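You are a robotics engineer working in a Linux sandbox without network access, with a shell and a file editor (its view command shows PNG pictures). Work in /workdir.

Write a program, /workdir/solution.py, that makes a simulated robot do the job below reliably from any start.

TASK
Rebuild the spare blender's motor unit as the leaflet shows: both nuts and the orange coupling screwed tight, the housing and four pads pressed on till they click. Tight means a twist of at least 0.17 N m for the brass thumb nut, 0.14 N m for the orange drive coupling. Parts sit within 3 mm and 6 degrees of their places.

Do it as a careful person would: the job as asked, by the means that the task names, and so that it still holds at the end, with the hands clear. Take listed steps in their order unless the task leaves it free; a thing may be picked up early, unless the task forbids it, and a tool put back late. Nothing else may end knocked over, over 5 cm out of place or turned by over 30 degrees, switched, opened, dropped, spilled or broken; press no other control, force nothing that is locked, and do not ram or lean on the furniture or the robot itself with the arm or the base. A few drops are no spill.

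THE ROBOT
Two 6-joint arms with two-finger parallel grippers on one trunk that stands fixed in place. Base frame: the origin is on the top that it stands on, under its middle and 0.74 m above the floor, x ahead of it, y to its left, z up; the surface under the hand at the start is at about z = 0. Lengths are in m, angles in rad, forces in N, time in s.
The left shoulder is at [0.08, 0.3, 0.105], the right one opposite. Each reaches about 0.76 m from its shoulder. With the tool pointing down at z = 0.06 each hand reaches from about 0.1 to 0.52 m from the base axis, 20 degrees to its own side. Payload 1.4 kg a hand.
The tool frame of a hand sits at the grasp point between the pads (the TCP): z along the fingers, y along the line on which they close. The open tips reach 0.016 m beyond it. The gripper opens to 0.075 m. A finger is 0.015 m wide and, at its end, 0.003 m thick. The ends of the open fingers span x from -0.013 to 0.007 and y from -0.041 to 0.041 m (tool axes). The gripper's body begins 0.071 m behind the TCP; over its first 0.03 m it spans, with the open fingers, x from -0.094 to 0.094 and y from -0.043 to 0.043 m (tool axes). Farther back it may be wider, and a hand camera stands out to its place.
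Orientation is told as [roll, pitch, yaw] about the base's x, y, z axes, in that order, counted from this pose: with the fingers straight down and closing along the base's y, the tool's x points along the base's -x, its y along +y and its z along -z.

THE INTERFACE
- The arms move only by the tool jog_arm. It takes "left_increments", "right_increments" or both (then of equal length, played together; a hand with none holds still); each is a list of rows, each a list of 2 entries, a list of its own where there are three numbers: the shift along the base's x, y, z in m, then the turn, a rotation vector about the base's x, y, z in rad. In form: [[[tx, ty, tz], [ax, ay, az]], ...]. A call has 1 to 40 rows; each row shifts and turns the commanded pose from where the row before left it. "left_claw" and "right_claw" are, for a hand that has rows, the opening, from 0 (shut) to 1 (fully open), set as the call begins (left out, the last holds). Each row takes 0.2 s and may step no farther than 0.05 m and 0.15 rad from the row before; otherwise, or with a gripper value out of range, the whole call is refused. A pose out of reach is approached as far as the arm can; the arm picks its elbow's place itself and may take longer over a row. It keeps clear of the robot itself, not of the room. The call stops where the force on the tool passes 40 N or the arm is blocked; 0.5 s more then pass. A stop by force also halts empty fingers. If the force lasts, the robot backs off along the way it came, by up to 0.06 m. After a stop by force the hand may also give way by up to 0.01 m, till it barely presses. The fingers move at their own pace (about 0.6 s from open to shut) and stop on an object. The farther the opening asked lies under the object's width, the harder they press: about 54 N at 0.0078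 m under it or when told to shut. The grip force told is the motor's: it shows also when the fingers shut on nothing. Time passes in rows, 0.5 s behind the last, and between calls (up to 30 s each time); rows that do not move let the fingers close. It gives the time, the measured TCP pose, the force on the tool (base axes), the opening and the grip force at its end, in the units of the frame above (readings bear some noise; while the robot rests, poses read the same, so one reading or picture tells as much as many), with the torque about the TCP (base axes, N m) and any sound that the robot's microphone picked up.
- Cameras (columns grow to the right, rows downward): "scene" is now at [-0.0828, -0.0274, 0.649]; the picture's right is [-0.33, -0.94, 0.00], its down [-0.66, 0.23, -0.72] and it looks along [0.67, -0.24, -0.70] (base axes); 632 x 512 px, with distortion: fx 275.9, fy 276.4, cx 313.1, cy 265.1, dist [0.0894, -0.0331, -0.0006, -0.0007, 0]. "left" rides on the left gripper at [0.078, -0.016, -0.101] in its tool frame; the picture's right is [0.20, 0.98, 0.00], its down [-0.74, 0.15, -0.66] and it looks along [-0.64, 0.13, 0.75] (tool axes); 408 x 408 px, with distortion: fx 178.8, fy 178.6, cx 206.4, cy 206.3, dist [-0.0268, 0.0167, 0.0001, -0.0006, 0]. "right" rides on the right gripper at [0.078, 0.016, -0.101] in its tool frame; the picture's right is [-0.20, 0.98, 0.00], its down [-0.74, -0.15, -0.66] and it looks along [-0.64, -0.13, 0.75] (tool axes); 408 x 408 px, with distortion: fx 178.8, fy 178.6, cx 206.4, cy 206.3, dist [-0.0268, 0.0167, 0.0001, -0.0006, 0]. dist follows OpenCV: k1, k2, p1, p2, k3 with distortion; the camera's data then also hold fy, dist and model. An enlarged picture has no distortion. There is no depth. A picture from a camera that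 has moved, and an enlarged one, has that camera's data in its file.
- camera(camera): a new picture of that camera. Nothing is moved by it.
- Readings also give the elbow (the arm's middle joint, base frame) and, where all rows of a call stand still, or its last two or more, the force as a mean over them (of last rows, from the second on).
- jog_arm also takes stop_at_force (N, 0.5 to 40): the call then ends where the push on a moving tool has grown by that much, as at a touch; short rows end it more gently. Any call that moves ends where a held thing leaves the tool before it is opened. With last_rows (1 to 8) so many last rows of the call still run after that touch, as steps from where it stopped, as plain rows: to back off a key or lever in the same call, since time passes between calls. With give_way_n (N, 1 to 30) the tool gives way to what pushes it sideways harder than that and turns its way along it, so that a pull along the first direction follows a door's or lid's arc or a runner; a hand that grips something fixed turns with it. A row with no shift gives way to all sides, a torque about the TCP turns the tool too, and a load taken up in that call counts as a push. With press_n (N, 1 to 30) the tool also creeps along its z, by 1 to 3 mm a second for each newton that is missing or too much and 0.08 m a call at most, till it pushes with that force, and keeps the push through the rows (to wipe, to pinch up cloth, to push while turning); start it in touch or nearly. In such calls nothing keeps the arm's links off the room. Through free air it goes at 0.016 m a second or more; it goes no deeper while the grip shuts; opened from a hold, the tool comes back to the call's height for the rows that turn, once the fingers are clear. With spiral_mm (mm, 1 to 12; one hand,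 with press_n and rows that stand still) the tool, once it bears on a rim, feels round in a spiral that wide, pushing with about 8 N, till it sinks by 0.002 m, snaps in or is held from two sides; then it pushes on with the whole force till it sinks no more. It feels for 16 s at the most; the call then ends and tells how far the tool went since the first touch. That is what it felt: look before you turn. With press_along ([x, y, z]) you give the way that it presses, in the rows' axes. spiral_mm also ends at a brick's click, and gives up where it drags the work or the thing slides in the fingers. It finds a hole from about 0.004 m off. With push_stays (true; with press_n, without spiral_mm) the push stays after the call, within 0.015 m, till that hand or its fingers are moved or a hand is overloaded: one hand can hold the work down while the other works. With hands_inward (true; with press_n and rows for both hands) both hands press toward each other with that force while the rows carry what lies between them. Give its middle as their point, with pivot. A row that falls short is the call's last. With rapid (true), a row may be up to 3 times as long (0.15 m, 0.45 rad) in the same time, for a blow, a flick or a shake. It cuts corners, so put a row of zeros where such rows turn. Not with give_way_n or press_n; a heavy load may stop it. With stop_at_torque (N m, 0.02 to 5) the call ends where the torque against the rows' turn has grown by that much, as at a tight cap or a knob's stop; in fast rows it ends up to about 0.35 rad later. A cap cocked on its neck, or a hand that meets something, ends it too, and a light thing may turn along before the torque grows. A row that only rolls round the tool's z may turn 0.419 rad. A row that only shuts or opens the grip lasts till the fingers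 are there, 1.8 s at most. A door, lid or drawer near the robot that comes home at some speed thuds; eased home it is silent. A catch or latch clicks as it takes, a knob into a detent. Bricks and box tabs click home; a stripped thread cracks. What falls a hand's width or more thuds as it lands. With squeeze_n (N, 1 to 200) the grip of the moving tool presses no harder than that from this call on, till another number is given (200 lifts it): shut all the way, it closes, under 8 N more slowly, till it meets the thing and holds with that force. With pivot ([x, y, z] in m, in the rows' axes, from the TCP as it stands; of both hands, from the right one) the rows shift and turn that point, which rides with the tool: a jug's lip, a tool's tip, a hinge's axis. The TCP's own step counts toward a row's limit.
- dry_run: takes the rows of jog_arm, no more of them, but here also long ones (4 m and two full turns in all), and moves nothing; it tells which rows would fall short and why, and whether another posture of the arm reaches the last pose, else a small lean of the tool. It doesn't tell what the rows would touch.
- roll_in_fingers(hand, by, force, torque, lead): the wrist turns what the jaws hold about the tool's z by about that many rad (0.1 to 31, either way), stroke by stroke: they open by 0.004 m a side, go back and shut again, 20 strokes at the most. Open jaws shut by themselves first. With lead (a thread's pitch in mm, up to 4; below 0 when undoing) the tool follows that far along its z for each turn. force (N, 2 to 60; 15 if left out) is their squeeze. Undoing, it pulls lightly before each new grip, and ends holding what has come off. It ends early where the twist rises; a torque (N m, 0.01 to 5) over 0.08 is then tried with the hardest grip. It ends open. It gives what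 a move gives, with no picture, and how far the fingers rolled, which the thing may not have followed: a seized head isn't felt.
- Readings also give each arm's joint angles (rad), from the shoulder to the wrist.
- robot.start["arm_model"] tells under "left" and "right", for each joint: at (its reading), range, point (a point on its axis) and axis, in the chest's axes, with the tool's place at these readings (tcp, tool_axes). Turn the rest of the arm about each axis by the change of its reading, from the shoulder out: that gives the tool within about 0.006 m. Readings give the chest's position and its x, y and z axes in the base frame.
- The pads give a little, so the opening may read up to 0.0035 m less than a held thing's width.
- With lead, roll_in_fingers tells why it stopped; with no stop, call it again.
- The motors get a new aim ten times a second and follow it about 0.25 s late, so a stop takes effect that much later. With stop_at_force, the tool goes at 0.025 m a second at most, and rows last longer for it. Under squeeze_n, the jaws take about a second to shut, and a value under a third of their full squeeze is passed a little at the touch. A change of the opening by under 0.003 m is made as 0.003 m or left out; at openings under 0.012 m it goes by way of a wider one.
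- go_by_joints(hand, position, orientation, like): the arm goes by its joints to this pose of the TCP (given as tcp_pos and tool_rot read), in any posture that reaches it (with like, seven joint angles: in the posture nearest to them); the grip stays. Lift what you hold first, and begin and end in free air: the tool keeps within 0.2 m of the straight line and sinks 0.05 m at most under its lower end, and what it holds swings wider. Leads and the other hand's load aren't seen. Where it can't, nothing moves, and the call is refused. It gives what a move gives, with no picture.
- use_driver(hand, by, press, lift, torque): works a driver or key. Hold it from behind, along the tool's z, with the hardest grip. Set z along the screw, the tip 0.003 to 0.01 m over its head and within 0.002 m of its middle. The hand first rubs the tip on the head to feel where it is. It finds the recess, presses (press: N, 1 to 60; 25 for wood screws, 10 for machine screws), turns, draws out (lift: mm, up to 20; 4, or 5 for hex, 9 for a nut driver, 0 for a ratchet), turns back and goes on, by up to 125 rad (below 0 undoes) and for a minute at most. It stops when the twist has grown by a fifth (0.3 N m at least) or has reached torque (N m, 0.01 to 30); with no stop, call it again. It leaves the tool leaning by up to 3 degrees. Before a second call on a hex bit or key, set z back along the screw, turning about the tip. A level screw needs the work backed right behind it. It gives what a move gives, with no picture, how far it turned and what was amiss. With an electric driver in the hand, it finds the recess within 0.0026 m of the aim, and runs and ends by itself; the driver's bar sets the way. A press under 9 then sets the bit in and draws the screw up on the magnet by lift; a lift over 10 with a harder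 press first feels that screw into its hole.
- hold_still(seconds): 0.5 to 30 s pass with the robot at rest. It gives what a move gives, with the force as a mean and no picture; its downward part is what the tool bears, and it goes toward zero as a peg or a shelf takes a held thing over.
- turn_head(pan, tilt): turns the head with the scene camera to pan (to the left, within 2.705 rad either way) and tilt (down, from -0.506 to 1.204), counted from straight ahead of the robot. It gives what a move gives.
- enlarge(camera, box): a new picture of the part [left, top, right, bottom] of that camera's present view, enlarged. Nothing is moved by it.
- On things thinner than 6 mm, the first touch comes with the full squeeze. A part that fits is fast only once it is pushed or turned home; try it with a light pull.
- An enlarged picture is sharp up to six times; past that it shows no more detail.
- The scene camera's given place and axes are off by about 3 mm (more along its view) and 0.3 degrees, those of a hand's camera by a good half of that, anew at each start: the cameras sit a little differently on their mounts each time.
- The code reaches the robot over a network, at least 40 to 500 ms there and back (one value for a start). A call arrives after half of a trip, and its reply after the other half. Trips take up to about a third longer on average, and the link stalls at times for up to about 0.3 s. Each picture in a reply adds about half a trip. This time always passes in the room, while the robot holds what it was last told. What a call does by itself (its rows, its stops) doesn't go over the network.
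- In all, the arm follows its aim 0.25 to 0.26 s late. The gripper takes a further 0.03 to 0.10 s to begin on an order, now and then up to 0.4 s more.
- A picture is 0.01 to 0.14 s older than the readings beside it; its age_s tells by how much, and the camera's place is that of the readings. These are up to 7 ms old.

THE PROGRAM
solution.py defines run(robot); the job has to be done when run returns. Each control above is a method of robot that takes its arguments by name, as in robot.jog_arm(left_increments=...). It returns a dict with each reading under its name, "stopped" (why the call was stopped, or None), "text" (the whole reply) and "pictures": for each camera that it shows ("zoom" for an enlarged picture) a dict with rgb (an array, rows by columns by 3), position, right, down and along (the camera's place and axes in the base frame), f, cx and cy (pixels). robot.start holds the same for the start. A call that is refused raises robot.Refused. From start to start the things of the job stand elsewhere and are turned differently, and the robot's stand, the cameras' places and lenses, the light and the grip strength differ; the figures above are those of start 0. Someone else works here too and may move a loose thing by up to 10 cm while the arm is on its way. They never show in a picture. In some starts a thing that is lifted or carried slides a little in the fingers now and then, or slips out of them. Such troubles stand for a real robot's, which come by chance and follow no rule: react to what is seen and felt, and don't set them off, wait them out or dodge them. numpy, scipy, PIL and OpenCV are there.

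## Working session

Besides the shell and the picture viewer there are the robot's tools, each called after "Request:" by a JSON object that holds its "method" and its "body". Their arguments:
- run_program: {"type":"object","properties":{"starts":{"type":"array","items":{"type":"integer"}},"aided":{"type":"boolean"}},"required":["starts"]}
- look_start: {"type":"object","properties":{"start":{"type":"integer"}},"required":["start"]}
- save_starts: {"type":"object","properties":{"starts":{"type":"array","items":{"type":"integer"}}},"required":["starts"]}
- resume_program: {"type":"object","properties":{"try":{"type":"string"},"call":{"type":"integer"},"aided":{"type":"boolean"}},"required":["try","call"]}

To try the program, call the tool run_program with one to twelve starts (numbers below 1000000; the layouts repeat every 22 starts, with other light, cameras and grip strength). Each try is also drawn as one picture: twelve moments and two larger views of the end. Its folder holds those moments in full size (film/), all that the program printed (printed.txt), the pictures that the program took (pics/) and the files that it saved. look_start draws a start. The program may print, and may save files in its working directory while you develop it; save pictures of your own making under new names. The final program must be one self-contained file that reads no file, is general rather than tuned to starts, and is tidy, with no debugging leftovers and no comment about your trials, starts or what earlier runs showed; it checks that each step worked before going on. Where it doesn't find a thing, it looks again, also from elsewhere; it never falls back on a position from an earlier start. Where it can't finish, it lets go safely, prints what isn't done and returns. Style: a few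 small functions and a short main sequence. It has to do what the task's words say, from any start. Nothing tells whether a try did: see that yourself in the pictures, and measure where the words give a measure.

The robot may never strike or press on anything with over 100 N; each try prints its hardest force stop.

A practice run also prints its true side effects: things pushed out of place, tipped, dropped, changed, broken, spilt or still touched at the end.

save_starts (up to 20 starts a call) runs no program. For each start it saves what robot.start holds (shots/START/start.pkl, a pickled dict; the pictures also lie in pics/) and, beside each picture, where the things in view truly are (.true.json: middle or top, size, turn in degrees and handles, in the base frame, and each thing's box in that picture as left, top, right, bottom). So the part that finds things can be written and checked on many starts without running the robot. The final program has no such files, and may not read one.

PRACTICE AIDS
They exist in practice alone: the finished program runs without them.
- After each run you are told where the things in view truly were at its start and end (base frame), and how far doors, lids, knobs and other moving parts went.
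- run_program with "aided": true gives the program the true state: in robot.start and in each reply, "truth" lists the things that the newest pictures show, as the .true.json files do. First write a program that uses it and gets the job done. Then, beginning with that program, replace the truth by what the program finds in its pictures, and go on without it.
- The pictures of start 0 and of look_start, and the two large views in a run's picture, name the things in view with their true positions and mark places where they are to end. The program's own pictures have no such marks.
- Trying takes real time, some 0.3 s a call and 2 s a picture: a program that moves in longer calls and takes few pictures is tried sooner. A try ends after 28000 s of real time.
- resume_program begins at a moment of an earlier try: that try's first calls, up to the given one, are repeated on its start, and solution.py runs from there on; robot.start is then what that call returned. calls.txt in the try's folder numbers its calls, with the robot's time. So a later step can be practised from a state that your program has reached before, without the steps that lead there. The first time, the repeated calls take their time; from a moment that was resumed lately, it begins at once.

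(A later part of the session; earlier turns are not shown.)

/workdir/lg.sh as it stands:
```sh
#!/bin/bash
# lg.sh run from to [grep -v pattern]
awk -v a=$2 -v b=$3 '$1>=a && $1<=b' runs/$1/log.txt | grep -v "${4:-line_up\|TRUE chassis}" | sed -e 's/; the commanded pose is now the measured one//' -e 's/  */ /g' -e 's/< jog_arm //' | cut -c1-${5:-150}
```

Request:
{"method": "run_program", "body": {"starts": [220,221,222,223,226,227,235,241], "aided": true}}

```text
start 220: the program ran to its end; ended at 3775 s after 2052 calls; force stops 0; side effects: none; picture: runs/028_start220/film.png
truly, at the start (base frame, m): blender chassis middle [0.353, -0.216, 0.044], turned -78.0 degrees; speed switch block middle [0.366, 0.033, 0.029], turned -88.0 degrees; yellow capacitor middle [0.368, 0.113, 0.029], turned -88.0 degrees; red rubber mount middle [0.281, 0.18, 0.013], turned -88.0 degrees; red rubber mount middle [0.283, 0.12, 0.013], turned -88.0 degrees; red rubber mount middle [0.285, 0.06, 0.013], turned -88.0 degrees; red rubber mount middle [0.287, 0.0, 0.013], turned -88.0 degrees; blender motor middle [0.47, 0.056, 0.072], turned -88.0 degrees; blue cooling fan middle [0.471, 0.196, 0.018], turned -88.0 degrees; cream seat ring middle [0.312, -0.442, 0.014], turned -92.0 degrees; green washer middle [0.393, -0.604, 0.018], turned -92.0 degrees; brass thumb nut middle [0.365, 0.223, 0.015], turned -88.0 degrees; brass thumb nut middle [0.367, 0.168, 0.015], turned -88.0 degrees; cream housing middle [0.442, -0.455, 0.067], turned -92.0 degrees; grey jug pad middle [0.253, -0.395, 0.016], turned -92.0 degrees; grey jug pad middle [0.252, -0.455, 0.016], turned -92.0 degrees
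truly, at the end (base frame, m): blender chassis middle [0.353, -0.217, 0.044], turned -78.0 degrees; speed switch block middle [0.285, -0.232, 0.035], turned -78.0 degrees; yellow capacitor middle [0.543, -0.056, 0.011], turned 68.0 degrees; blender motor middle [0.353, -0.217, 0.082], turned -78.0 degrees; blue cooling fan middle [0.353, -0.218, 0.101], turned 149.0 degrees; cream seat ring middle [0.354, -0.218, 0.124], turned -48.0 degrees; green washer middle [0.354, -0.217, 0.134], turned -34.0 degrees; brass thumb nut middle [0.342, -0.266, 0.079], turned 154.0 degrees; brass thumb nut middle [0.365, -0.167, 0.079], turned -35.0 degrees; cream housing middle [0.353, -0.217, 0.073], turned -78.0 degrees; grey jug pad middle [0.387, -0.197, 0.127], turned 111.0 degrees; grey jug pad middle [0.251, -0.455, 0.016], turned -92.0 degrees; grey jug pad middle [0.25, -0.515, 0.016], turned -92.0 degrees; grey jug pad middle [0.248, -0.575, 0.016], turned -92.0 degrees; orange drive coupling middle [0.353, -0.217, 0.145], turned -76.0 degrees; right parts board middle [0.375, -0.504, 0.011], turned -92.0 degrees
Looking again, as dropped.
Looking again, as no hand gets at the fallen capacitor.
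Looking again, as no hand gets at the fallen capacitor.
gave up capacitor no hand gets at the fallen capacitor
Looking again, as dropped.
The nut is tight at a reading of 0.49 N m.
The nut is tight at a reading of 0.48 N m.
The coupling is tight at a reading of 0.48 N m.
Looking again, as dropped.
Looking again, as the pad slipped out of the fingers.
Looking again, as the pad is not where it was.
gave up pad the pad is not where it was
Looking again, as the right arm cannot reach [ 0.3 -0.3  0.1].
Looking again, as the pad is not where it was.
Looking again, as no pad is to be found.
gave up pad the pad is not where it was
Looking again, as the right arm cannot reach [ 0.4 -0.2  0.1].
Looking again, as no hand gets at the fallen pad.
Looking again, as the pad is not where it was.
gave up pad no pad is to be found
Looking again, as the fingers did not close on the pad.
Looking again, as the pad is not where it was.
Looking again, as no pad is to be found.
gave up pad the pad is not where it was

start 221: the program ran to its end; ended at 2597 s after 1463 calls; force stops 0; side effects: none; picture: runs/028_start221/film.png
truly, at the start (base frame, m): blender chassis middle [0.348, -0.219, 0.044], turned -97.0 degrees; speed switch block middle [0.36, 0.04, 0.029], turned -90.0 degrees; yellow capacitor middle [0.364, 0.12, 0.029], turned -90.0 degrees; red rubber mount middle [0.279, 0.189, 0.013], turned -90.0 degrees; red rubber mount middle [0.279, 0.129, 0.013], turned -90.0 degrees; red rubber mount middle [0.279, 0.069, 0.013], turned -90.0 degrees; red rubber mount middle [0.28, 0.009, 0.013], turned -90.0 degrees; blender motor middle [0.464, 0.06, 0.072], turned -90.0 degrees; blue cooling fan middle [0.469, 0.2, 0.018], turned -90.0 degrees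; cream seat ring middle [0.319, -0.44, 0.014], turned -90.0 degrees; green washer middle [0.404, -0.599, 0.018], turned -90.0 degrees; brass thumb nut middle [0.363, 0.23, 0.015], turned -90.0 degrees; brass thumb nut middle [0.364, 0.175, 0.015], turned -90.0 degrees; cream housing middle [0.449, -0.449, 0.067], turned -90.0 degrees; grey jug pad middle [0.259, -0.395, 0.016], turned -90.0 degrees; grey jug pad middle [0.259, -0.455, 0.016], turned -90.0 degrees
truly, at the end (base frame, m): blender chassis middle [0.348, -0.22, 0.044], turned -97.0 degrees; speed switch block middle [0.277, -0.212, 0.035], turned -96.0 degrees; yellow capacitor middle [0.399, -0.226, 0.035], turned -132.0 degrees; blender motor middle [0.347, -0.219, 0.082], turned -97.0 degrees; blue cooling fan middle [0.348, -0.22, 0.101], turned -146.0 degrees; cream seat ring middle [0.347, -0.22, 0.124], turned -44.0 degrees; green washer middle [0.347, -0.219, 0.134], turned -33.0 degrees; brass thumb nut middle [0.32, -0.263, 0.079], turned 151.0 degrees; brass thumb nut middle [0.375, -0.176, 0.079], turned 146.0 degrees; cream housing middle [0.348, -0.22, 0.073], turned -96.0 degrees; grey jug pad middle [0.396, -0.181, 0.126], turned -43.0 degrees; grey jug pad middle [0.299, -0.258, 0.126], turned -43.0 degrees; grey jug pad middle [0.386, -0.268, 0.126], turned -36.0 degrees; grey jug pad middle [0.309, -0.171, 0.126], turned -5.0 degrees; orange drive coupling middle [0.55, -0.207, 0.009], turned -170.0 degrees; small teal t-shirt middle [0.374, 0.35, 0.039], its own corners (two of the hem, then the upper outer ends) [[0.363, 0.414, 0.005], [0.372, 0.357, 0.005], [0.263, 0.313, 0.005], [0.444, 0.402, 0.005]], the middle of its top edge [0.347, 0.303, 0.012], 16% lying open
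Looking again, as dropped.
Looking again, as the switch is not where it was.
Looking again, as dropped.
The nut is tight at a reading of 0.46 N m.
The nut is tight at a reading of 0.47 N m.
Looking again, as dropped.
Looking again, as no coupling is to be found.
Looking again, as no coupling is to be found.
gave up coupling no coupling is to be found

start 222: the program ran to its end; ended at 796 s after 618 calls; force stops 0; side effects: none; picture: runs/028_start222/film.png
truly, at the start (base frame, m): blender chassis middle [0.348, 0.065, 0.044], turned -75.0 degrees; speed switch block middle [0.345, 0.25, 0.029], turned -90.0 degrees; yellow capacitor middle [0.35, 0.33, 0.029], turned -90.0 degrees; red rubber mount middle [0.265, 0.4, 0.013], turned -90.0 degrees; red rubber mount middle [0.265, 0.34, 0.013], turned -90.0 degrees; red rubber mount middle [0.265, 0.28, 0.013], turned -90.0 degrees; red rubber mount middle [0.265, 0.22, 0.013], turned -90.0 degrees; blender motor middle [0.45, 0.27, 0.072], turned -90.0 degrees; blue cooling fan middle [0.455, 0.41, 0.018], turned -90.0 degrees; cream seat ring middle [0.306, -0.249, 0.014], turned -87.0 degrees; green washer middle [0.4, -0.404, 0.018], turned -87.0 degrees; brass thumb nut middle [0.35, 0.44, 0.015], turned -90.0 degrees; brass thumb nut middle [0.35, 0.385, 0.015], turned -90.0 degrees; cream housing middle [0.437, -0.25, 0.067], turned -87.0 degrees; grey jug pad middle [0.244, -0.208, 0.016], turned -87.0 degrees; grey jug pad middle [0.247, -0.268, 0.016], turned -87.0 degrees
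truly, at the end (base frame, m): blender chassis middle [0.348, 0.065, 0.044], turned -75.0 degrees; speed switch block middle [0.28, 0.047, 0.035], turned -74.0 degrees; yellow capacitor middle [0.398, 0.079, 0.035], turned -129.0 degrees; red rubber mount middle [0.265, 0.4, 0.013], turned -90.0 degrees; red rubber mount middle [0.265, 0.34, 0.013], turned -90.0 degrees; red rubber mount middle [0.265, 0.28, 0.013], turned -90.0 degrees; red rubber mount middle [0.308, 0.177, 0.009], turned -149.0 degrees; blender motor middle [0.45, 0.27, 0.072], turned -90.0 degrees; blue cooling fan middle [0.455, 0.41, 0.018], turned -90.0 degrees; cream seat ring middle [0.306, -0.249, 0.014], turned -87.0 degrees; brass thumb nut middle [0.35, 0.44, 0.015], turned -90.0 degrees; brass thumb nut middle [0.35, 0.385, 0.015], turned -90.0 degrees; cream housing middle [0.437, -0.25, 0.067], turned -87.0 degrees; grey jug pad middle [0.244, -0.208, 0.016], turned -87.0 degrees; grey jug pad middle [0.247, -0.268, 0.016], turned -87.0 degrees; grey jug pad middle [0.251, -0.328, 0.016], turned -87.0 degrees
Looking again, as dropped.
Looking again, as no mount is to be found.
Looking again, as no mount is to be found.
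gave up mount no mount is to be found

start 223: the program ran to its end; ended at 3499 s after 2176 calls; force stops 1, the hardest at 40 N; side effects: shirt basket was pushed out of place; picture: runs/028_start223/film.png
truly, at the start (base frame, m): blender chassis middle [0.369, -0.218, 0.044], turned -76.0 degrees; speed switch block middle [0.343, 0.037, 0.029], turned -88.0 degrees; yellow capacitor middle [0.345, 0.117, 0.029], turned -88.0 degrees; red rubber mount middle [0.258, 0.184, 0.013], turned -88.0 degrees; red rubber mount middle [0.26, 0.124, 0.013], turned -88.0 degrees; red rubber mount middle [0.262, 0.064, 0.013], turned -88.0 degrees; red rubber mount middle [0.264, 0.004, 0.013], turned -88.0 degrees; blender motor middle [0.447, 0.061, 0.072], turned -88.0 degrees; blue cooling fan middle [0.447, 0.201, 0.018], turned -88.0 degrees; cream seat ring middle [0.317, -0.463, 0.014], turned -97.0 degrees; brass thumb nut middle [0.341, 0.227, 0.015], turned -88.0 degrees; brass thumb nut middle [0.343, 0.172, 0.015], turned -88.0 degrees; cream housing middle [0.445, -0.49, 0.067], turned -97.0 degrees; grey jug pad middle [0.264, -0.41, 0.016], turned -97.0 degrees; grey jug pad middle [0.256, -0.47, 0.016], turned -97.0 degrees; grey jug pad middle [0.248, -0.529, 0.016], turned -97.0 degrees
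truly, at the end (base frame, m): blender chassis middle [0.369, -0.218, 0.044], turned -76.0 degrees; speed switch block middle [0.3, -0.236, 0.035], turned -76.0 degrees; yellow capacitor middle [0.419, -0.206, 0.035], turned 77.0 degrees; blender motor middle [0.369, -0.219, 0.082], turned -76.0 degrees; blue cooling fan middle [0.421, -0.104, 0.01], turned 48.0 degrees; cream seat ring middle [0.533, -0.749, 0.006], turned 169.0 degrees; brass thumb nut middle [0.359, -0.268, 0.079], turned 163.0 degrees; brass thumb nut middle [0.379, -0.168, 0.079], turned 146.0 degrees; cream housing middle [0.369, -0.218, 0.073], turned -76.0 degrees; grey jug pad middle [0.401, -0.165, 0.126], turned -49.0 degrees; grey jug pad middle [0.337, -0.272, 0.126], turned -51.0 degrees; grey jug pad middle [0.422, -0.251, 0.126], turned -40.0 degrees; grey jug pad middle [0.316, -0.186, 0.126], turned -12.0 degrees; orange drive coupling middle [0.369, -0.219, 0.145], turned -121.0 degrees
Looking again, as dropped.
The nut is tight at a reading of 0.50 N m.
The nut is tight at a reading of 0.56 N m.
Looking again, as dropped.
Looking again, as no fan is to be found.
Looking again, as no fan is to be found.
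gave up fan no fan is to be found
Looking again, as dropped.
Looking again, as no ring is to be found.
Looking again, as no ring is to be found.
gave up ring no ring is to be found
The coupling is tight at a reading of 0.52 N m.

start 226: the program ran to its end; ended at 1294 s after 580 calls; force stops 1, the hardest at 40 N; side effects: none; picture: runs/028_start226/film.png
truly, at the start (base frame, m): blender chassis middle [0.302, 0.103, 0.044], turned -101.0 degrees; speed switch block middle [0.292, 0.289, 0.029], turned -94.0 degrees; yellow capacitor middle [0.302, 0.368, 0.029], turned -94.0 degrees; red rubber mount middle [0.221, 0.444, 0.013], turned -94.0 degrees; red rubber mount middle [0.217, 0.384, 0.013], turned -94.0 degrees; red rubber mount middle [0.214, 0.324, 0.013], turned -94.0 degrees; red rubber mount middle [0.21, 0.264, 0.013], turned -94.0 degrees; blender motor middle [0.398, 0.302, 0.072], turned -94.0 degrees; blue cooling fan middle [0.412, 0.441, 0.018], turned -94.0 degrees; cream seat ring middle [0.28, -0.176, 0.014], turned -92.0 degrees; green washer middle [0.361, -0.339, 0.018], turned -92.0 degrees; brass thumb nut middle [0.309, 0.478, 0.015], turned -94.0 degrees; brass thumb nut middle [0.305, 0.423, 0.015], turned -94.0 degrees; cream housing middle [0.41, -0.19, 0.067], turned -92.0 degrees; grey jug pad middle [0.222, -0.13, 0.016], turned -92.0 degrees; grey jug pad middle [0.22, -0.19, 0.016], turned -92.0 degrees
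truly, at the end (base frame, m): blender chassis middle [0.313, 0.101, 0.044], turned -108.0 degrees; speed switch block middle [0.247, 0.122, 0.035], turned -108.0 degrees; yellow capacitor middle [0.363, 0.086, 0.035], turned -152.0 degrees; red rubber mount middle [0.306, 0.153, 0.063], turned -134.0 degrees; red rubber mount middle [0.319, 0.051, 0.063], turned -110.0 degrees; red rubber mount middle [0.278, 0.065, 0.063], turned -160.0 degrees; red rubber mount middle [0.348, 0.139, 0.063], turned -178.0 degrees; blender motor middle [0.454, 0.189, 0.034], turned -17.0 degrees; blue cooling fan middle [0.411, 0.443, 0.018], turned -93.0 degrees; cream seat ring middle [0.28, -0.176, 0.014], turned -92.0 degrees; green washer middle [0.361, -0.339, 0.018], turned -92.0 degrees; brass thumb nut middle [0.309, 0.478, 0.015], turned -93.0 degrees; brass thumb nut middle [0.306, 0.424, 0.015], turned -93.0 degrees; cream housing middle [0.41, -0.19, 0.067], turned -92.0 degrees; grey jug pad middle [0.222, -0.13, 0.016], turned -92.0 degrees; grey jug pad middle [0.22, -0.19, 0.016], turned -92.0 degrees
Looking again, as dropped.
Looking again, as the fingers did not close on the mount.
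Looking again, as the left arm was stopped on its way.
Looking again, as the mount is not where it was.
Looking again, as dropped.
Looking again, as the fingers did not close on the motor.
Looking again, as the left arm was stopped on its way.
gave up motor no motor is to be found

start 227: the program ran to its end; ended at 2715 s after 1675 calls; force stops 0; side effects: none; picture: runs/028_start227/film.png
truly, at the start (base frame, m): blender chassis middle [0.365, -0.214, 0.044], turned -102.0 degrees; speed switch block middle [0.366, 0.038, 0.029], turned -90.0 degrees; yellow capacitor middle [0.37, 0.118, 0.029], turned -90.0 degrees; red rubber mount middle [0.286, 0.188, 0.013], turned -90.0 degrees; red rubber mount middle [0.285, 0.128, 0.013], turned -90.0 degrees; red rubber mount middle [0.285, 0.068, 0.013], turned -90.0 degrees; red rubber mount middle [0.285, 0.008, 0.013], turned -90.0 degrees; blender motor middle [0.47, 0.058, 0.072], turned -90.0 degrees; blue cooling fan middle [0.476, 0.198, 0.018], turned -90.0 degrees; cream seat ring middle [0.317, -0.433, 0.014], turned -85.0 degrees; green washer middle [0.414, -0.586, 0.018], turned -85.0 degrees; brass thumb nut middle [0.371, 0.228, 0.015], turned -90.0 degrees; brass thumb nut middle [0.37, 0.173, 0.015], turned -90.0 degrees; cream housing middle [0.447, -0.433, 0.067], turned -85.0 degrees; grey jug pad middle [0.253, -0.393, 0.016], turned -85.0 degrees; grey jug pad middle [0.258, -0.453, 0.016], turned -85.0 degrees
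truly, at the end (base frame, m): blender chassis middle [0.365, -0.214, 0.044], turned -102.0 degrees; speed switch block middle [0.296, -0.201, 0.035], turned -101.0 degrees; yellow capacitor middle [0.416, -0.225, 0.035], turned 168.0 degrees; blender motor middle [0.365, -0.215, 0.082], turned -103.0 degrees; blue cooling fan middle [0.368, 0.137, 0.018], turned -114.0 degrees; cream seat ring middle [0.364, -0.215, 0.124], turned -41.0 degrees; brass thumb nut middle [0.334, -0.255, 0.079], turned -148.0 degrees; brass thumb nut middle [0.396, -0.174, 0.079], turned 27.0 degrees; cream housing middle [0.365, -0.214, 0.073], turned -102.0 degrees; grey jug pad middle [0.331, -0.162, 0.126], turned 127.0 degrees; grey jug pad middle [0.417, -0.18, 0.126], turned -30.0 degrees; grey jug pad middle [0.313, -0.248, 0.126], turned -27.0 degrees; grey jug pad middle [0.399, -0.266, 0.126], turned -30.0 degrees; orange drive coupling middle [0.365, -0.215, 0.145], turned -117.0 degrees
Looking again, as the mount is not where it was.
Looking again, as the nut slipped out of the fingers.
Looking again, as dropped.
The nut is tight at a reading of 0.52 N m.
The nut is tight at a reading of 0.58 N m.
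Looking again, as dropped.
Looking again, as no fan is to be found.
Looking again, as no fan is to be found.
gave up fan no fan is to be found
The coupling is tight at a reading of 0.45 N m.
Looking again, as dropped.

start 235: the program ran to its end; ended at 2988 s after 1845 calls; force stops 0; side effects: none; picture: runs/028_start235/film.png
truly, at the start (base frame, m): blender chassis middle [0.325, 0.072, 0.044], turned -62.0 degrees; speed switch block middle [0.307, 0.293, 0.029], turned -90.0 degrees; yellow capacitor middle [0.312, 0.373, 0.029], turned -90.0 degrees; red rubber mount middle [0.227, 0.383, 0.013], turned -90.0 degrees; red rubber mount middle [0.226, 0.323, 0.013], turned -90.0 degrees; red rubber mount middle [0.226, 0.263, 0.013], turned -90.0 degrees; blender motor middle [0.411, 0.312, 0.072], turned -90.0 degrees; blue cooling fan middle [0.417, 0.452, 0.018], turned -90.0 degrees; cream seat ring middle [0.269, -0.187, 0.014], turned -88.0 degrees; green washer middle [0.358, -0.344, 0.018], turned -88.0 degrees; brass thumb nut middle [0.312, 0.483, 0.015], turned -90.0 degrees; brass thumb nut middle [0.312, 0.428, 0.015], turned -90.0 degrees; cream housing middle [0.399, -0.193, 0.067], turned -88.0 degrees; grey jug pad middle [0.207, -0.143, 0.016], turned -88.0 degrees; grey jug pad middle [0.209, -0.203, 0.016], turned -88.0 degrees; grey jug pad middle [0.211, -0.263, 0.016], turned -88.0 degrees
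truly, at the end (base frame, m): blender chassis middle [0.325, 0.072, 0.044], turned -62.0 degrees; speed switch block middle [0.263, 0.039, 0.035], turned -62.0 degrees; cream seat ring middle [0.326, 0.071, 0.124], turned -52.0 degrees; green washer middle [0.326, 0.072, 0.134], turned -23.0 degrees; brass thumb nut middle [0.308, 0.477, 0.015], turned -89.0 degrees; cream housing middle [0.325, 0.072, 0.073], turned -62.0 degrees; grey jug pad middle [0.344, 0.131, 0.126], turned -47.0 degrees; grey jug pad middle [0.307, 0.012, 0.126], turned -43.0 degrees; grey jug pad middle [0.385, 0.054, 0.126], turned 49.0 degrees; grey jug pad middle [0.266, 0.09, 0.127], turned 75.0 degrees; orange drive coupling middle [0.326, 0.072, 0.145], turned -55.0 degrees
Looking again, as dropped.
Looking again, as dropped.
Looking again, as the nut does not stay upright.
Looking again, as the nut does not stay upright.
gave up nut the nut slipped out of the fingers
Looking again, as the nut is not where it was.
The nut is tight at a reading of 0.53 N m.
Looking again, as the ring is not where it was.
Looking again, as dropped.
Looking again, as the coupling does not go on.
The coupling is tight at a reading of 0.40 N m.
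Looking again, as the pad did not click.
Looking again, as the pad did not click.
Looking again, as the pad did not click.
gave up pad the pad did not click
Looking again, as the pad did not click.
Looking again, as the pad did not click.
Looking again, as the pad did not click.
gave up pad the pad did not click
Looking again, as the pad did not click.
Looking again, as the pad did not click.
Looking again, as the pad did not click.
gave up pad the pad did not click

start 241: the program ran to its end; ended at 1692 s after 536 calls; force stops 0; side effects: none; picture: runs/028_start241/film.png
truly, at the start (base frame, m): blender chassis middle [0.334, 0.078, 0.044], turned -112.0 degrees; speed switch block middle [0.301, 0.294, 0.029], turned -89.0 degrees; yellow capacitor middle [0.303, 0.374, 0.029], turned -89.0 degrees; red rubber mount middle [0.217, 0.442, 0.013], turned -89.0 degrees; red rubber mount middle [0.218, 0.382, 0.013], turned -89.0 degrees; red rubber mount middle [0.219, 0.322, 0.013], turned -89.0 degrees; red rubber mount middle [0.221, 0.262, 0.013], turned -89.0 degrees; blender motor middle [0.405, 0.316, 0.072], turned -89.0 degrees; blue cooling fan middle [0.407, 0.456, 0.018], turned -89.0 degrees; cream seat ring middle [0.278, -0.191, 0.014], turned -92.0 degrees; green washer middle [0.357, -0.354, 0.018], turned -92.0 degrees; brass thumb nut middle [0.301, 0.484, 0.015], turned -89.0 degrees; brass thumb nut middle [0.302, 0.429, 0.015], turned -89.0 degrees; cream housing middle [0.407, -0.206, 0.067], turned -92.0 degrees; grey jug pad middle [0.22, -0.144, 0.016], turned -92.0 degrees; grey jug pad middle [0.217, -0.204, 0.016], turned -92.0 degrees
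truly, at the end (base frame, m): blender chassis middle [0.334, 0.078, 0.044], turned -112.0 degrees; speed switch block middle [0.205, -0.052, 0.014], turned 37.0 degrees; yellow capacitor middle [0.382, 0.059, 0.035], turned 132.0 degrees; red rubber mount middle [0.217, 0.442, 0.013], turned -89.0 degrees; red rubber mount middle [0.218, 0.382, 0.013], turned -89.0 degrees; red rubber mount middle [0.22, 0.322, 0.013], turned -89.0 degrees; red rubber mount middle [0.162, -0.024, 0.008], turned -152.0 degrees; blender motor middle [0.405, 0.317, 0.072], turned -85.0 degrees; blue cooling fan middle [0.407, 0.456, 0.018], turned -89.0 degrees; cream seat ring middle [0.278, -0.191, 0.014], turned -92.0 degrees; green washer middle [0.357, -0.354, 0.018], turned -92.0 degrees; brass thumb nut middle [0.301, 0.484, 0.015], turned -89.0 degrees; brass thumb nut middle [0.302, 0.429, 0.015], turned -89.0 degrees; cream housing middle [0.407, -0.206, 0.067], turned -92.0 degrees; grey jug pad middle [0.22, -0.144, 0.016], turned -92.0 degrees; grey jug pad middle [0.217, -0.204, 0.016], turned -92.0 degrees
Looking again, as dropped.
Looking again, as the fingers did not close on the switch.
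Looking again, as the fingers did not close on the switch.
Looking again, as the fingers did not close on the switch.
gave up switch the fingers did not close on the switch
Looking again, as dropped.
Looking again, as the mount is not where it was.
Looking again, as the mount is not where it was.
gave up mount the mount is not where it was
```

```bash
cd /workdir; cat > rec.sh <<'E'
#!/bin/bash
# rec.sh run from to
awk -v a=$2 -v b=$3 '$1>=a && $1<=b' runs/$1/log.txt | grep "DROP\|FELL\|candidate\|verdicts\|turn \|leans\|TROUBLE\|RECOV\|GAVE\|stopped\|set down\|out of reach\|CHECKPOINT fallen${4:+\\|$4}" | sed -e 's/  */ /g' -e 's/verdicts \[\]/-/' | cut -c1-${5:-125}
E
chmod +x rec.sh; echo == 220; ./rec.sh 028_start220 0 330; echo == 221;  ./rec.sh 028_start221 0 1750 | tail -42; echo == 222; ./rec.sh 028_start222 0 330
```

```text
== 220
 81.5 DROP capacitor [ 437.5 -141. 101. ] 0.7909
 82.6 TROUBLE dropped
 113.8 CHECKPOINT fallen capacitor call 53
 113.8 FELL capacitor [[0.543, -0.056, 0.011], [-0.003, 0.025], 68.0, 90]
 116.6 candidate capacitor [548. -52. 0.]
 147.1 verdicts [(120, 89), (117, 91), (115, 91), (87, 89), (84, 89)]
 147.1 turn capacitor left inf None [160. 0. 0.]
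 147.1 TROUBLE no hand gets at the fallen capacitor
 190.0 CHECKPOINT fallen capacitor call 87
 190.0 FELL capacitor [[0.543, -0.056, 0.011], [-0.003, 0.025], 68.0, 90]
 192.8 candidate capacitor [552. -54. 0.]
 223.5 verdicts [(123, 89), (122, 89), (121, 89), (85, 89), (83, 90)]
 223.5 turn capacitor left inf None [160. 0. 0.]
 223.5 TROUBLE no hand gets at the fallen capacitor
 267.8 CHECKPOINT fallen capacitor call 121
 267.8 FELL capacitor [[0.543, -0.056, 0.011], [-0.003, 0.025], 68.0, 90]
 270.7 candidate capacitor [548. -52. 0.]
 300.9 verdicts [(114, 89), (112, 88), (111, 88), (83, 89), (80, 89)]
 300.9 turn capacitor left inf None [160. 0. 0.]
 300.9 TROUBLE no hand gets at the fallen capacitor
 300.9 GAVE UP capacitor no hand gets at the fallen capacitor
== 221
 128.9 DROP switch [354.9 -60.8 163.1] 0.5836
 130.2 TROUBLE dropped
 165.3 CHECKPOINT fallen switch call 81
 165.3 FELL block [[0.372, -0.111, 0.014], [0.0, 0.027], -82.0, 90]
 168.7 candidate switch [ 344. -100. 0.]
 248.8 verdicts [(118, 90), (116, 90), (114, 90), (101, 90), (88, 89)]
 248.8 turn switch right 5.755 0.05016 [160. -20. 0.]
 248.8 leans [91. 6. 0. 85.]
 305.7 set down [ 1.1 1.8 -1.2 4.2 -1.2 -2.2] [1.6, 0.0, 5.1]
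 378.7 verdicts [(131, 90), (116, 90), (114, 90), (112, 90), (107, 84)]
 378.7 turn switch right 0.6048 0.05011 [160. -20. 0.]
 378.7 leans [90. 29. 52. 10.]
 417.6 TROUBLE the switch is not where it was
 456.6 CHECKPOINT fallen switch call 142
 456.6 FELL block [[0.146, 0.071, 0.014], [0.0, 0.027], -94.0, 90]
 460.1 candidate switch [126. 60. 0.]
 523.1 verdicts [(123, 91), (114, 89), (110, 89), (109, 89), (108, 91)]
 523.1 turn switch left 0.6803 0.05003 [160. -20. 0.]
 523.1 leans [91. 29. 46. 17.]
 590.1 set down [ -1.1 -7.1 6.3 -33.6 7.9 -3.5] [4.2, -1.6, 8.8]
 662.0 verdicts [(133, 1), (123, 1), (108, 179), (104, 179)]
 662.0 RECOVERED switch [164.8 -20.6 4.9]
 904.3 set down [ -1.1 -0.4 -1.6 -0.8 1.6 -783.4] [0.9, -2.7, 7.0]
 986.1 DROP motor [447.7 -28.3 75.6] 0.3702
 987.4 TROUBLE dropped
1020.7 CHECKPOINT fallen motor call 362
1020.7 FELL motor [[0.41, -0.077, 0.064], [0.0, 0.128], -83.0, 0]
1024.2 candidate motor [405. -76.5 0. ]
1084.6 verdicts [(125, 1), (124, 1), (61, 1), (51, 1), (27, 68)]
1084.6 RECOVERED motor [410.9 -72.3 -1.3]
1191.0 set down [ -0.9 -1. 3.5 -0.6 3.3 -861.3] [1.0, -4.8, 9.0]
1420.5 set down [ 0.8 -2.2 5.1 -8.9 -11.5 -26.5] [1.2, 0.5, 8.8]
1667.0 set down [ 0.9 0.8 4. 7.7 -3.2 -11.2] [0.5, -1.5, 7.7]
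== 222
 181.6 DROP mount [319.6 174.4 107.1] 0.4225
 182.7 TROUBLE dropped
 210.4 CHECKPOINT fallen mount call 120
 210.4 FELL mount [[0.265, 0.4, 0.013], [0.008, 0.018], -90.0, 0]
 210.4 FELL mount [[0.265, 0.34, 0.013], [0.008, 0.018], -90.0, 0]
 210.4 FELL mount [[0.265, 0.28, 0.013], [0.008, 0.018], -90.0, 0]
 210.4 FELL mount [[0.308, 0.177, 0.009], [-0.002, 0.02], -149.0, 147]
 213.4 candidate mount [310.9 174.9 0. ]
 247.4 verdicts [(27, 62), (26, 63), (15, 86), (9, 88), (8, 89)]
 247.4 candidate mount [308. 180. 0.]
 247.4 candidate mount [306. 166. 0.]
 247.4 candidate mount [320. 174. 0.]
 258.5 candidate mount [258.2 408.3 8. ]
 258.5 candidate mount [258.6 347.7 8. ]
 258.5 candidate mount [258.7 288. 8. ]
 258.5 candidate mount [306. 186. 8.]
 267.0 candidate mount [261.9 343.5 8. ]
 267.0 candidate mount [261.7 283.1 8. ]
 267.0 candidate mount [261.9 404.1 8. ]
 267.0 candidate mount [302. 178. 0.]
 275.3 candidate mount [314. 174. 0.]
 324.2 candidate mount [308. 160. 0.]
```

```bash
cd /workdir && f(){ echo == $1; ./rec.sh 028_start$1 $2 $3 | grep -v "FELL.*, 0\]$" | awk '/candidate/{n++; if(n>2) next} /FELL|DROP|TROUBLE|verdicts/{if($2!="verdicts")n=0} {print}' | head -$4; }; f 221 1700 2200 12; f 223 0 1700 36; f 226 0 1300 60
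```

```text
== 221
1899.2 DROP coupling [ 380. -272.2 214.9] 0.9305
1900.4 TROUBLE dropped
1917.1 CHECKPOINT fallen coupling call 865
1920.5 candidate coupling [ 547.1 -206.5 0. ]
1920.5 -
1920.5 candidate coupling [ 536. -204. 0.]
1940.7 -
1950.1 -
2042.7 TROUBLE no coupling is to be found
2067.3 CHECKPOINT fallen coupling call 1026
2070.9 candidate coupling [ 547.1 -206.5 -0. ]
2070.9 -
== 223
 90.4 DROP capacitor [ 458.3 -157.1 101.2] 0.8545
 91.5 TROUBLE dropped
 123.9 CHECKPOINT fallen capacitor call 55
 123.9 FELL capacitor [[0.493, -0.125, 0.011], [-0.002, 0.024], 130.0, 90]
 127.0 candidate capacitor [ 490. -130. 0.]
 161.3 verdicts [(80, 92), (79, 86), (78, 92), (78, 88), (77, 88)]
 161.3 turn capacitor right 6.258 0.02175 [140. 60. 0.]
 161.3 leans [92. 29. 52. 12.]
 200.0 set down [ -3.8 3. 8.6 16.5 17.3 -14.5] [-2.5, -1.3, 5.8]
 227.6 verdicts [(83, 178), (82, 178), (82, 1), (81, 1), (80, 178)]
 227.6 turn capacitor left 4.113 0.02164 [140. 60. 0.]
 227.6 leans [179. 40. 40. 98.]
 268.0 set down [ 1.1 -2. 9.6 5.7 3.2 10. ] [3.4, -2.0, 12.5]
 304.1 verdicts [(76, 94), (76, 85), (75, 84), (74, 84), (70, 96)]
 304.1 turn capacitor right 0.7319 0.02173 [140. 60. 0.]
 304.1 leans [88. 29. 46. 14.]
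 344.8 set down [-1.4 5.7 3.5 24.5 10.6 5.2] [2.3, 1.3, 6.0]
 374.0 verdicts [(88, 1), (87, 1), (83, 179), (82, 179), (26, 92)]
 374.0 RECOVERED capacitor [146.5 62.7 -1. ]
 740.0 set down [ 1.2 -2.3 1.5 -9.1 -6.5 -832.7] [-0.4, 1.3, 7.2]
1164.4 set down [ 1. -1.9 1.8 -1.9 -8. -1207. ] [1.3, -1.2, 6.5]
1199.3 DROP fan [309.6 -56.5 135.7] 0.6461
1200.5 TROUBLE dropped
1219.4 CHECKPOINT fallen fan call 697
1219.4 FELL fan [[0.424, -0.084, 0.01], [0.0, 0.019], 37.0, 180]
1222.4 candidate fan [424. -78. 0.]
1252.0 verdicts [(34, 82), (32, 179), (30, 179), (30, 69), (29, 179)]
1252.0 candidate fan [ 450. -108. 0.]
1281.4 verdicts [(49, 173), (48, 173), (43, 178), (25, 63), (20, 67)]
1313.8 < jog_arm stopped in row 30 (left hand): the force on the tool passed its limit at 40 N (the readings are from after t
1324.6 verdicts [(17, 114), (12, 72), (8, 56), (6, 89), (4, 121)]
1412.4 verdicts [(40, 178), (36, 177), (35, 176), (35, 73), (27, 73)]
1446.4 TROUBLE no fan is to be found
1471.5 CHECKPOINT fallen fan call 883
1471.5 FELL fan [[0.424, -0.084, 0.01], [0.0, 0.019], 37.0, 180]
1474.5 candidate fan [430. -94. 0.]
== 226
 151.3 DROP mount [300.6 179.8 138.7] 0.5655
 152.3 TROUBLE dropped
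 180.4 CHECKPOINT fallen mount call 104
 183.1 candidate mount [309.3 174.9 14.7]
 211.7 verdicts [(70, 2), (15, 65), (14, 64), (12, 63), (3, 86)]
 211.7 RECOVERED mount [302.5 174.7 15.9]
 244.6 TROUBLE the fingers did not close on the mount
 250.8 TROUBLE the left arm was stopped on its way
 276.9 CHECKPOINT fallen mount call 153
 279.6 candidate mount [334.8 174.9 14.7]
 307.5 verdicts [(59, 1), (58, 4), (12, 64), (11, 66), (1, 66)]
 307.5 RECOVERED mount [325.4 174.8 13.9]
 360.6 TROUBLE the mount is not where it was
 387.7 CHECKPOINT fallen mount call 213
 390.5 candidate mount [298.8 340.4 8. ]
 421.0 verdicts [(118, 2), (115, 2), (25, 60), (20, 65), (5, 86)]
 421.0 RECOVERED mount [284.3 349.2 12.3]
 554.3 DROP motor [347.2 161.7 161. ] 0.4825
 555.4 TROUBLE dropped
 580.0 CHECKPOINT fallen motor call 335
 580.0 FELL motor [[0.454, 0.189, 0.034], [-0.006, 0.073], -16.0, 83]
 582.8 candidate motor [402. 180. 0.]
 634.0 verdicts [(68, 86), (52, 63), (37, 84), (37, 69), (36, 67)]
 634.0 turn motor left 4.347 0.02913 [140. -40. 0.]
 634.0 leans [83. 11. 6. 89.]
 681.5 < jog_arm stopped in row 6 (left hand): the force on the tool passed its limit at 40 N (the readings are from after th
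 687.9 TROUBLE the fingers did not close on the motor
 694.0 TROUBLE the left arm was stopped on its way
 717.2 CHECKPOINT fallen motor call 385
 717.2 FELL motor [[0.454, 0.189, 0.034], [-0.006, 0.073], -17.0, 83]
 719.9 candidate motor [402. 180. 0.]
 773.5 verdicts [(47, 100), (41, 65), (37, 94), (36, 122), (35, 119)]
 773.5 candidate motor [498. 168. 0.]
 835.3 verdicts [(54, 85), (43, 67), (41, 86), (41, 85), (40, 67)]
 901.6 verdicts [(31, 114), (25, 117), (22, 66), (17, 113), (17, 62)]
 955.0 verdicts [(26, 68), (26, 5), (20, 7), (19, 91), (19, 90)]
1031.1 verdicts [(38, 90), (36, 90), (32, 64), (29, 91), (26, 68)]
1073.0 -
1100.0 -
1110.1 -
1134.2 -
1156.8 -
1165.3 -
1214.8 verdicts [(34, 97), (29, 71), (22, 120), (20, 119), (20, 12)]
1236.5 -
1244.2 -
1294.2 verdicts [(27, 71), (24, 99), (24, 85), (22, 124), (7, 90)]
1294.2 TROUBLE no motor is to be found
1294.2 GAVE UP motor no motor is to be found
```

```bash
cd /workdir && f(){ echo == $1; ./rec.sh 028_start$1 $2 $3 | grep -v "FELL.*, 0\]$" | awk '/candidate/{n++; if(n>2) next} /FELL|DROP|TROUBLE|verdicts/{if($2!="verdicts")n=0} {print}' | head -$4; }; f 227 0 1500 36; f 235 0 1300 50; f 241 0 1300 44
```

```text
== 227
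 94.7 set down [ -1. 0. 2.9 1.9 5.5 -730.3] [1.1, -2.7, 8.5]
 340.9 set down [ 0.3 -2.6 0.1 -5.4 -5.2 -801.5] [1.2, -1.0, 5.5]
 358.0 TROUBLE the mount is not where it was
 365.7 < jog_arm right hand out of reach, approached as far as the arm can: row 23 (row 23: the arm would meet the robot's bo
 496.4 < jog_arm stopped in row 11 (left hand): the held thing left the tool; the commanded pose is now the measured one
 501.2 TROUBLE the nut slipped out of the fingers
 529.2 CHECKPOINT fallen nut call 304
 529.2 FELL nut [[0.198, 0.079, 0.011], [-0.004, 0.026], 101.0, 90]
 532.2 candidate nut [200.5 77.2 0. ]
 568.4 verdicts [(115, 90), (113, 90), (111, 90), (64, 89), (48, 83)]
 568.4 turn nut left 1.32 0.02277 [160. 0. 0.]
 568.4 leans [90. 29. 46. 16.]
 602.2 set down [-0.6 0. -5.1 -4.8 -1.1 15.3] [0.6, -0.4, 2.2]
 634.8 verdicts [(109, 1), (107, 1), (104, 1), (72, 180), (70, 180)]
 634.8 RECOVERED nut [156.4 -0.2 5.8]
 677.8 DROP nut [320.4 -49.7 115.1] 0.6062
 678.9 TROUBLE dropped
 706.8 CHECKPOINT fallen nut call 373
 706.8 FELL nut [[0.453, -0.022, 0.015], [0.008, 0.022], 47.0, 180]
 709.8 candidate nut [457.7 -25.8 8. ]
 747.3 verdicts [(94, 179), (93, 179), (92, 179), (75, 3), (73, 3)]
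 747.3 turn nut left 4.051 0.02263 [160. 0. 0.]
 747.3 leans [179. 46. 40. 95.]
 792.7 set down [ 0.5 -0.9 8. -2.7 12. 10.5] [-2.1, 3.2, 10.5]
 825.2 verdicts [(115, 1), (113, 1), (111, 1), (68, 179), (67, 179)]
 825.2 RECOVERED nut [171.7 4.2 4.7]
1042.2 set down [ 1.4 -2.4 2.2 -8.6 -7.8 -25.7] [0.8, -4.1, 8.3]
1272.2 set down [ -1. 0.4 3.9 -0.6 0.8 -1219.1] [0.6, -2.0, 11.0]
1305.2 DROP fan [324.7 -72.9 147.7] 0.7056
1306.3 TROUBLE dropped
1325.8 CHECKPOINT fallen fan call 713
1325.8 FELL fan [[0.368, 0.137, 0.018], [0.008, 0.027], -114.0, 180]
1328.8 candidate fan [392. 146. 8.]
1357.0 verdicts [(45, 180), (44, 180), (40, 180), (21, 112), (15, 94)]
1357.0 candidate fan [360. 122. 8.]
1388.4 verdicts [(34, 175), (25, 180), (19, 86), (16, 84), (5, 133)]
== 235
 113.8 DROP switch [323.1 106.9 156.2] 0.7189
 114.8 TROUBLE dropped
 144.4 CHECKPOINT fallen switch call 77
 144.4 FELL block [[0.146, 0.132, 0.014], [0.0, 0.027], -37.0, 90]
 147.2 candidate switch [122. 126. 0.]
 215.6 verdicts [(129, 89), (128, 90), (128, 89), (127, 89), (126, 90)]
 215.6 turn switch left 0.616 0.05038 [160. -20. 0.]
 215.6 leans [89. 40. 34. 15.]
 281.4 set down [ 1.9 -5.6 8.8 -30.4 5.7 6.3] [2.0, -0.4, 8.8]
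 350.8 verdicts [(128, 1), (115, 1), (108, 179), (107, 179), (67, 94)]
 350.8 RECOVERED switch [167. -25.7 4.1]
 644.5 DROP nut [347.1 385.2 85.4] 0.3789
 645.5 TROUBLE dropped
 670.8 CHECKPOINT fallen nut call 318
 670.8 FELL nut [[0.443, 0.406, 0.015], [0.008, 0.022], -122.0, 180]
 673.4 candidate nut [300.9 471.5 8. ]
 706.7 verdicts [(89, 5), (88, 5), (87, 5), (70, 179), (69, 179)]
 706.7 RECOVERED nut [307.1 474.7 9.8]
 717.1 CHECKPOINT fallen nut call 338
 717.1 FELL nut [[0.443, 0.406, 0.015], [0.008, 0.022], -122.0, 180]
 723.0 candidate nut [300.7 471.8 8. ]
 723.0 candidate nut [435.3 399.2 8. ]
 757.9 verdicts [(100, 178), (98, 178), (70, 5), (67, 5), (65, 4)]
 757.9 turn nut left 4.604 0.02313 [140. -40. 0.]
 757.9 leans [178. 46. 29. 107.]
 792.0 set down [-1.5 -2.1 7.1 -6.7 19.6 11.4] [2.4, -0.5, 6.4]
 822.7 verdicts [(92, 90), (90, 91), (43, 107), (41, 88), (36, 88)]
 822.7 turn nut left 3.317 0.02256 [140. -40. 0.]
 822.7 leans [90. 17. 23. 85.]
 850.6 set down [ 0.6 -1.9 1.1 -7.3 5.6 4. ] [3.5, -5.9, 5.5]
 876.6 verdicts [(86, 90), (85, 90), (84, 90), (38, 80), (32, 73)]
 876.6 turn nut left 3.33 0.02248 [140. -40. 0.]
 876.6 leans [90. 17. 23. 85.]
 907.2 set down [ 0.6 -2.2 1.2 -11.1 8.2 3.1] [-0.4, 0.4, 3.4]
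 934.2 verdicts [(85, 90), (83, 90), (82, 90), (38, 89), (27, 73)]
 934.2 turn nut left 3.335 0.02253 [140. -40. 0.]
 934.2 leans [90. 17. 23. 85.]
 965.0 set down [ 0.1 -1. 2. -10.7 4.4 2.3] [0.8, -2.2, 4.9]
 992.1 verdicts [(82, 90), (79, 90), (77, 90), (51, 89), (37, 80)]
 992.1 TROUBLE the nut does not stay upright
1028.8 CHECKPOINT fallen nut call 455
1028.8 FELL nut [[0.131, -0.039, 0.011], [-0.004, 0.026], -98.0, 90]
1031.4 candidate nut [125.2 -40. 0. ]
1061.0 verdicts [(83, 90), (82, 90), (42, 89), (40, 86), (19, 118)]
1061.0 turn nut left 3.33 0.02249 [140. -40. 0.]
1061.0 leans [90. 17. 23. 85.]
1092.8 set down [ 0.3 -2.2 1.4 -8.4 -2.6 2.8] [-0.3, -1.5, 4.1]
1119.8 verdicts [(88, 90), (84, 90), (42, 89), (27, 73), (24, 115)]
1119.8 turn nut left 3.286 0.02247 [140. -40. 0.]
1119.8 leans [91. 17. 23. 86.]
== 241
 78.1 DROP capacitor [400.9 296.1 155. ] 0.7491
 79.1 TROUBLE dropped
 109.1 CHECKPOINT fallen capacitor call 51
 111.7 candidate capacitor [319.3 270.1 8. ]
 143.2 verdicts [(118, 1), (117, 1), (116, 1), (84, 179), (81, 179)]
 143.2 RECOVERED capacitor [317.2 266.7 5.8]
 194.6 CHECKPOINT fallen switch call 102
 194.6 FELL block [[0.26, 0.304, 0.022], [0.0, 0.044], -105.0, 119]
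 202.0 candidate switch [260. 330. 8.]
 277.5 verdicts [(84, 105), (80, 75), (75, 64), (74, 116), (71, 115)]
 277.5 turn switch left 4.386 0.05136 [160. -20. 0.]
 277.5 leans [119. 6. 34. 90.]
 327.9 set down [ -1.8 -3.1 1.4 -19.2 10.6 5.3] [0.9, -0.1, 5.3]
 391.9 verdicts [(116, 90), (112, 90), (108, 90), (107, 90), (103, 90)]
 391.9 turn switch right 0.7705 0.05035 [160. -20. 0.]
 391.9 leans [89. 23. 52. 15.]
 451.6 set down [-2.3 2. 1.5 13.8 13.6 -3.2] [0.8, -0.2, 5.1]
 523.1 verdicts [(133, 1), (123, 1), (115, 180), (111, 179), (109, 180)]
 523.1 RECOVERED switch [180.7 -36.1 0.5]
 566.3 TROUBLE the fingers did not close on the switch
 600.2 CHECKPOINT fallen switch call 187
 600.2 FELL block [[0.168, -0.025, 0.014], [0.0, 0.027], 49.0, 90]
 603.0 candidate switch [176. -20. 0.]
 676.4 verdicts [(122, 90), (109, 90), (108, 90), (103, 90), (23, 119)]
 676.4 turn switch left 1.197 0.05012 [160. -40. 0.]
 676.4 leans [90. 34. 40. 15.]
 726.1 set down [-0.2 -1.4 0.3 -9.5 14.6 12.3] [0.0, -1.0, 3.3]
 795.2 verdicts [(120, 0), (113, 0), (108, 180), (102, 180), (100, 180)]
 795.2 RECOVERED switch [169.4 -41.1 0.2]
 838.8 TROUBLE the fingers did not close on the switch
 868.6 CHECKPOINT fallen switch call 252
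 868.6 FELL block [[0.171, -0.037, 0.014], [-0.008, 0.036], 109.0, 119]
 871.2 candidate switch [176. -36. 0.]
 945.1 verdicts [(117, 61), (116, 61), (110, 119), (109, 119), (105, 61)]
 945.1 turn switch right 0.3048 0.05005 [160. -40. 0.]
 945.1 leans [61. 17. 46. 2.]
1000.3 set down [ 1.2 1.4 -4.1 1.5 -0.3 -1.6] [0.5, -0.1, 2.8]
1079.4 verdicts [(120, 2), (119, 2), (111, 1), (104, 178), (104, 177)]
1079.4 RECOVERED switch [179.2 -48.8 -0.4]
1124.1 TROUBLE the fingers did not close on the switch
1154.3 CHECKPOINT fallen switch call 317
1154.3 FELL block [[0.178, -0.044, 0.014], [-0.008, 0.036], 68.0, 119]
1157.0 candidate switch [180. -46. 0.]
1214.4 verdicts [(132, 61), (121, 61), (116, 119), (107, 119)]
```

```bash
cd /workdir && for s in 220 221 223 227 235; do echo == $s; grep "CAUGHT\|heard: \(snap\|pop\)\|clicks\|DONE\|CRASH" runs/028_start$s/log.txt | sed -e 's/  */ /g' -e 's/< jog_arm heard: //' | cut -c1-40 | tr '\n' ';'; echo; done; t=$(grep -m1 "did not click" runs/028_start235/log.txt | awk '{print int($1)}'); ./lg.sh 028_start235 $((t-75)) $((t+1)) "line_up\|travel\|look #\|held #" 120
```

```text
== 220
1215.7 snap;3773.8 clicks 1;3773.8 CRASH Traceback (most recent call;
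== 221
1791.3 snap;2448.9 snap;2493.7 snap;2535.9 snap;2584.5 snap;2589.6 clicks 5;2597.0 DONE 5 395744;
== 223
 448.4 CAUGHT switch 0; 461.4 CAUGHT switch -0.001; 513.6 CAUGHT mount 0; 526.7 CAUGHT mount -0.001; 953.6 CAUGHT nut 0; 964.5 CAUGHT nut -0.001; 977.4 CAUGHT nut 0.001;2040.9 snap;3348.5 snap;3387.2 snap;3421.5 CAUGHT pad 0;3441.5 snap;3488.2 snap;3492.7 clicks 5;3498.5 DONE 5 391012;
== 227
2093.3 snap;2522.4 snap;2566.4 snap;2609.9 CAUGHT pad 0;2625.0 CAUGHT pad -0.001;2639.8 CAUGHT pad 0.001;2664.9 snap;2704.4 snap;2708.9 clicks 5;2714.8 DONE 5 396732;
== 235
1721.8 CAUGHT housing 0;1758.6 snap;1889.9 CAUGHT washer 0;1902.7 CAUGHT washer -0.001;2092.8 CAUGHT coupling 0;2102.6 CAUGHT coupling -0.001;2113.4 CAUGHT coupling 0.001;2124.7 CAUGHT coupling -0.002;2133.9 CAUGHT coupling 0.002;2145.2 CAUGHT coupling -0.003;2281.2 pop;2335.6 CAUGHT pad 0;2345.9 snap;2347.3 < go_by_joints heard: pop;2358.1 < go_by_joints heard: snap;2362.6 snap;2397.4 pop;2404.5 CAUGHT pad 0;2413.7 CAUGHT pad -0.001;2421.0 snap;2422.0 < go_by_joints heard: pop;2422.8 CAUGHT pad 0.001;2438.7 snap;2440.3 < go_by_joints heard: pop;2452.1 snap;2453.6 < go_by_joints heard: pop;2492.2 < go_by_joints heard: snap;2500.1 pop;2529.7 snap;2531.2 < go_by_joints heard: pop;2563.2 snap;2564.8 < go_by_joints heard: pop;2638.1 snap;2640.3 pop;2652.2 snap;2654.6 pop;2684.5 snap;2686.1 < go_by_joints heard: pop;2716.9 snap;2718.5 < go_by_joints heard: pop;2747.9 snap;2749.5 < go_by_joints heard: pop;2817.5 snap;2818.9 < go_by_joints heard: pop;2832.6 snap;2833.9 < go_by_joints heard: pop;2861.3 snap;2862.7 < go_by_joints heard: pop;2889.8 snap;2891.2 < go_by_joints heard: pop;2919.1 snap;2920.5 < go_by_joints heard: pop;2922.5 clicks 1;2931.2 snap;2932.5 < go_by_joints heard: pop;2942.9 snap;2950.5 snap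;2952.5 pop;2963.2 < go_by_joints heard: snap;2965.7 snap;2966.9 < go_by_joints heard: pop;2979.8 snap;2981.3 < go_by_joints heard: pop;2988.3 DONE 3 327768;
2382.5 at grip [-1.2 -0.1 0. -2.4 3.5 1. ]
2384.5 gripped 0.0163 11.9 [-1.5 0.3 -0.9 -4.1 7.6 1.9]
2390.8 peg 0.9149 [0.5 0.5 0. ]
2395.1 peg 1 [0.4 0.6 0. ]
2397.4 heard: pop
2403.7 lowered pad to 0 at [-0.9 -0.2 6.9] [2.2, 4.1, 4.0]
2404.5 CAUGHT pad 0
2404.5 peg 1 [0.5 0.7 0. ]
2404.5 SEEN pad [-1.3 -0.2 8.2] [ 5.9 -8.1 3.8]
2409.6 peg 1 [0.4 0.6 0. ]
2412.9 lowered pad to 0 at [-1.4 -0.1 8.1] [2.5, 3.3, 4.0]
2413.7 CAUGHT pad -0.001
2413.7 peg 1 [0.5 0.7 0. ]
2413.7 SEEN pad [-1.7 -0.3 8.3] [ 5.4 -11.5 4. ]
2418.7 peg 0.9583 [0.5 0.6 0. ]
2421.0 heard: snap
2422.0 lowered pad to 0 at [ 1.2 -0.5 9.4] [3.7, 6.0, 5.6]
2422.0 < go_by_joints heard: pop
2422.8 CAUGHT pad 0.001
2422.8 peg 0.9545 [0.5 0.6 0. ]
2422.8 SEEN pad [ 1. -0.6 9.5] [ 11.8 -12.1 -4.4]
2429.7 peg 0.9355 [0.4 0.6 0. ]
2436.6 lowered pad to 0 at [-2. 0.2 2.9] [3.4, 3.9, 4.0]
2436.6 peg 0 [0. 0. 0.]
2436.6 SEEN pad [-1.5 0.3 3.9] [7.6 2.5 6.9]
2438.7 heard: snap
2440.3 pushed 10 [-0.6 -0.4 -0.9 -6.5 1. 0.9] [-0.3, -0.4, 8.7]
2440.3 < go_by_joints heard: pop
2443.3 CHECK #302 pad 0.80 d [ 0. 0.8 2.1 13.6 -27.1 0. ] at [316.4 13.7 120.2]
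2451.3 touch right 0.3 [-0.3 -0.6 2.3 8.9 -6. 3.1]
2452.1 heard: snap
2453.6 pushed 10 [-0.7 -0.9 -1.4 -8.7 3.1 0.5] [-0.1, 0.0, 10.3]
2453.6 < go_by_joints heard: pop
2455.7 TROUBLE the pad did not click
```

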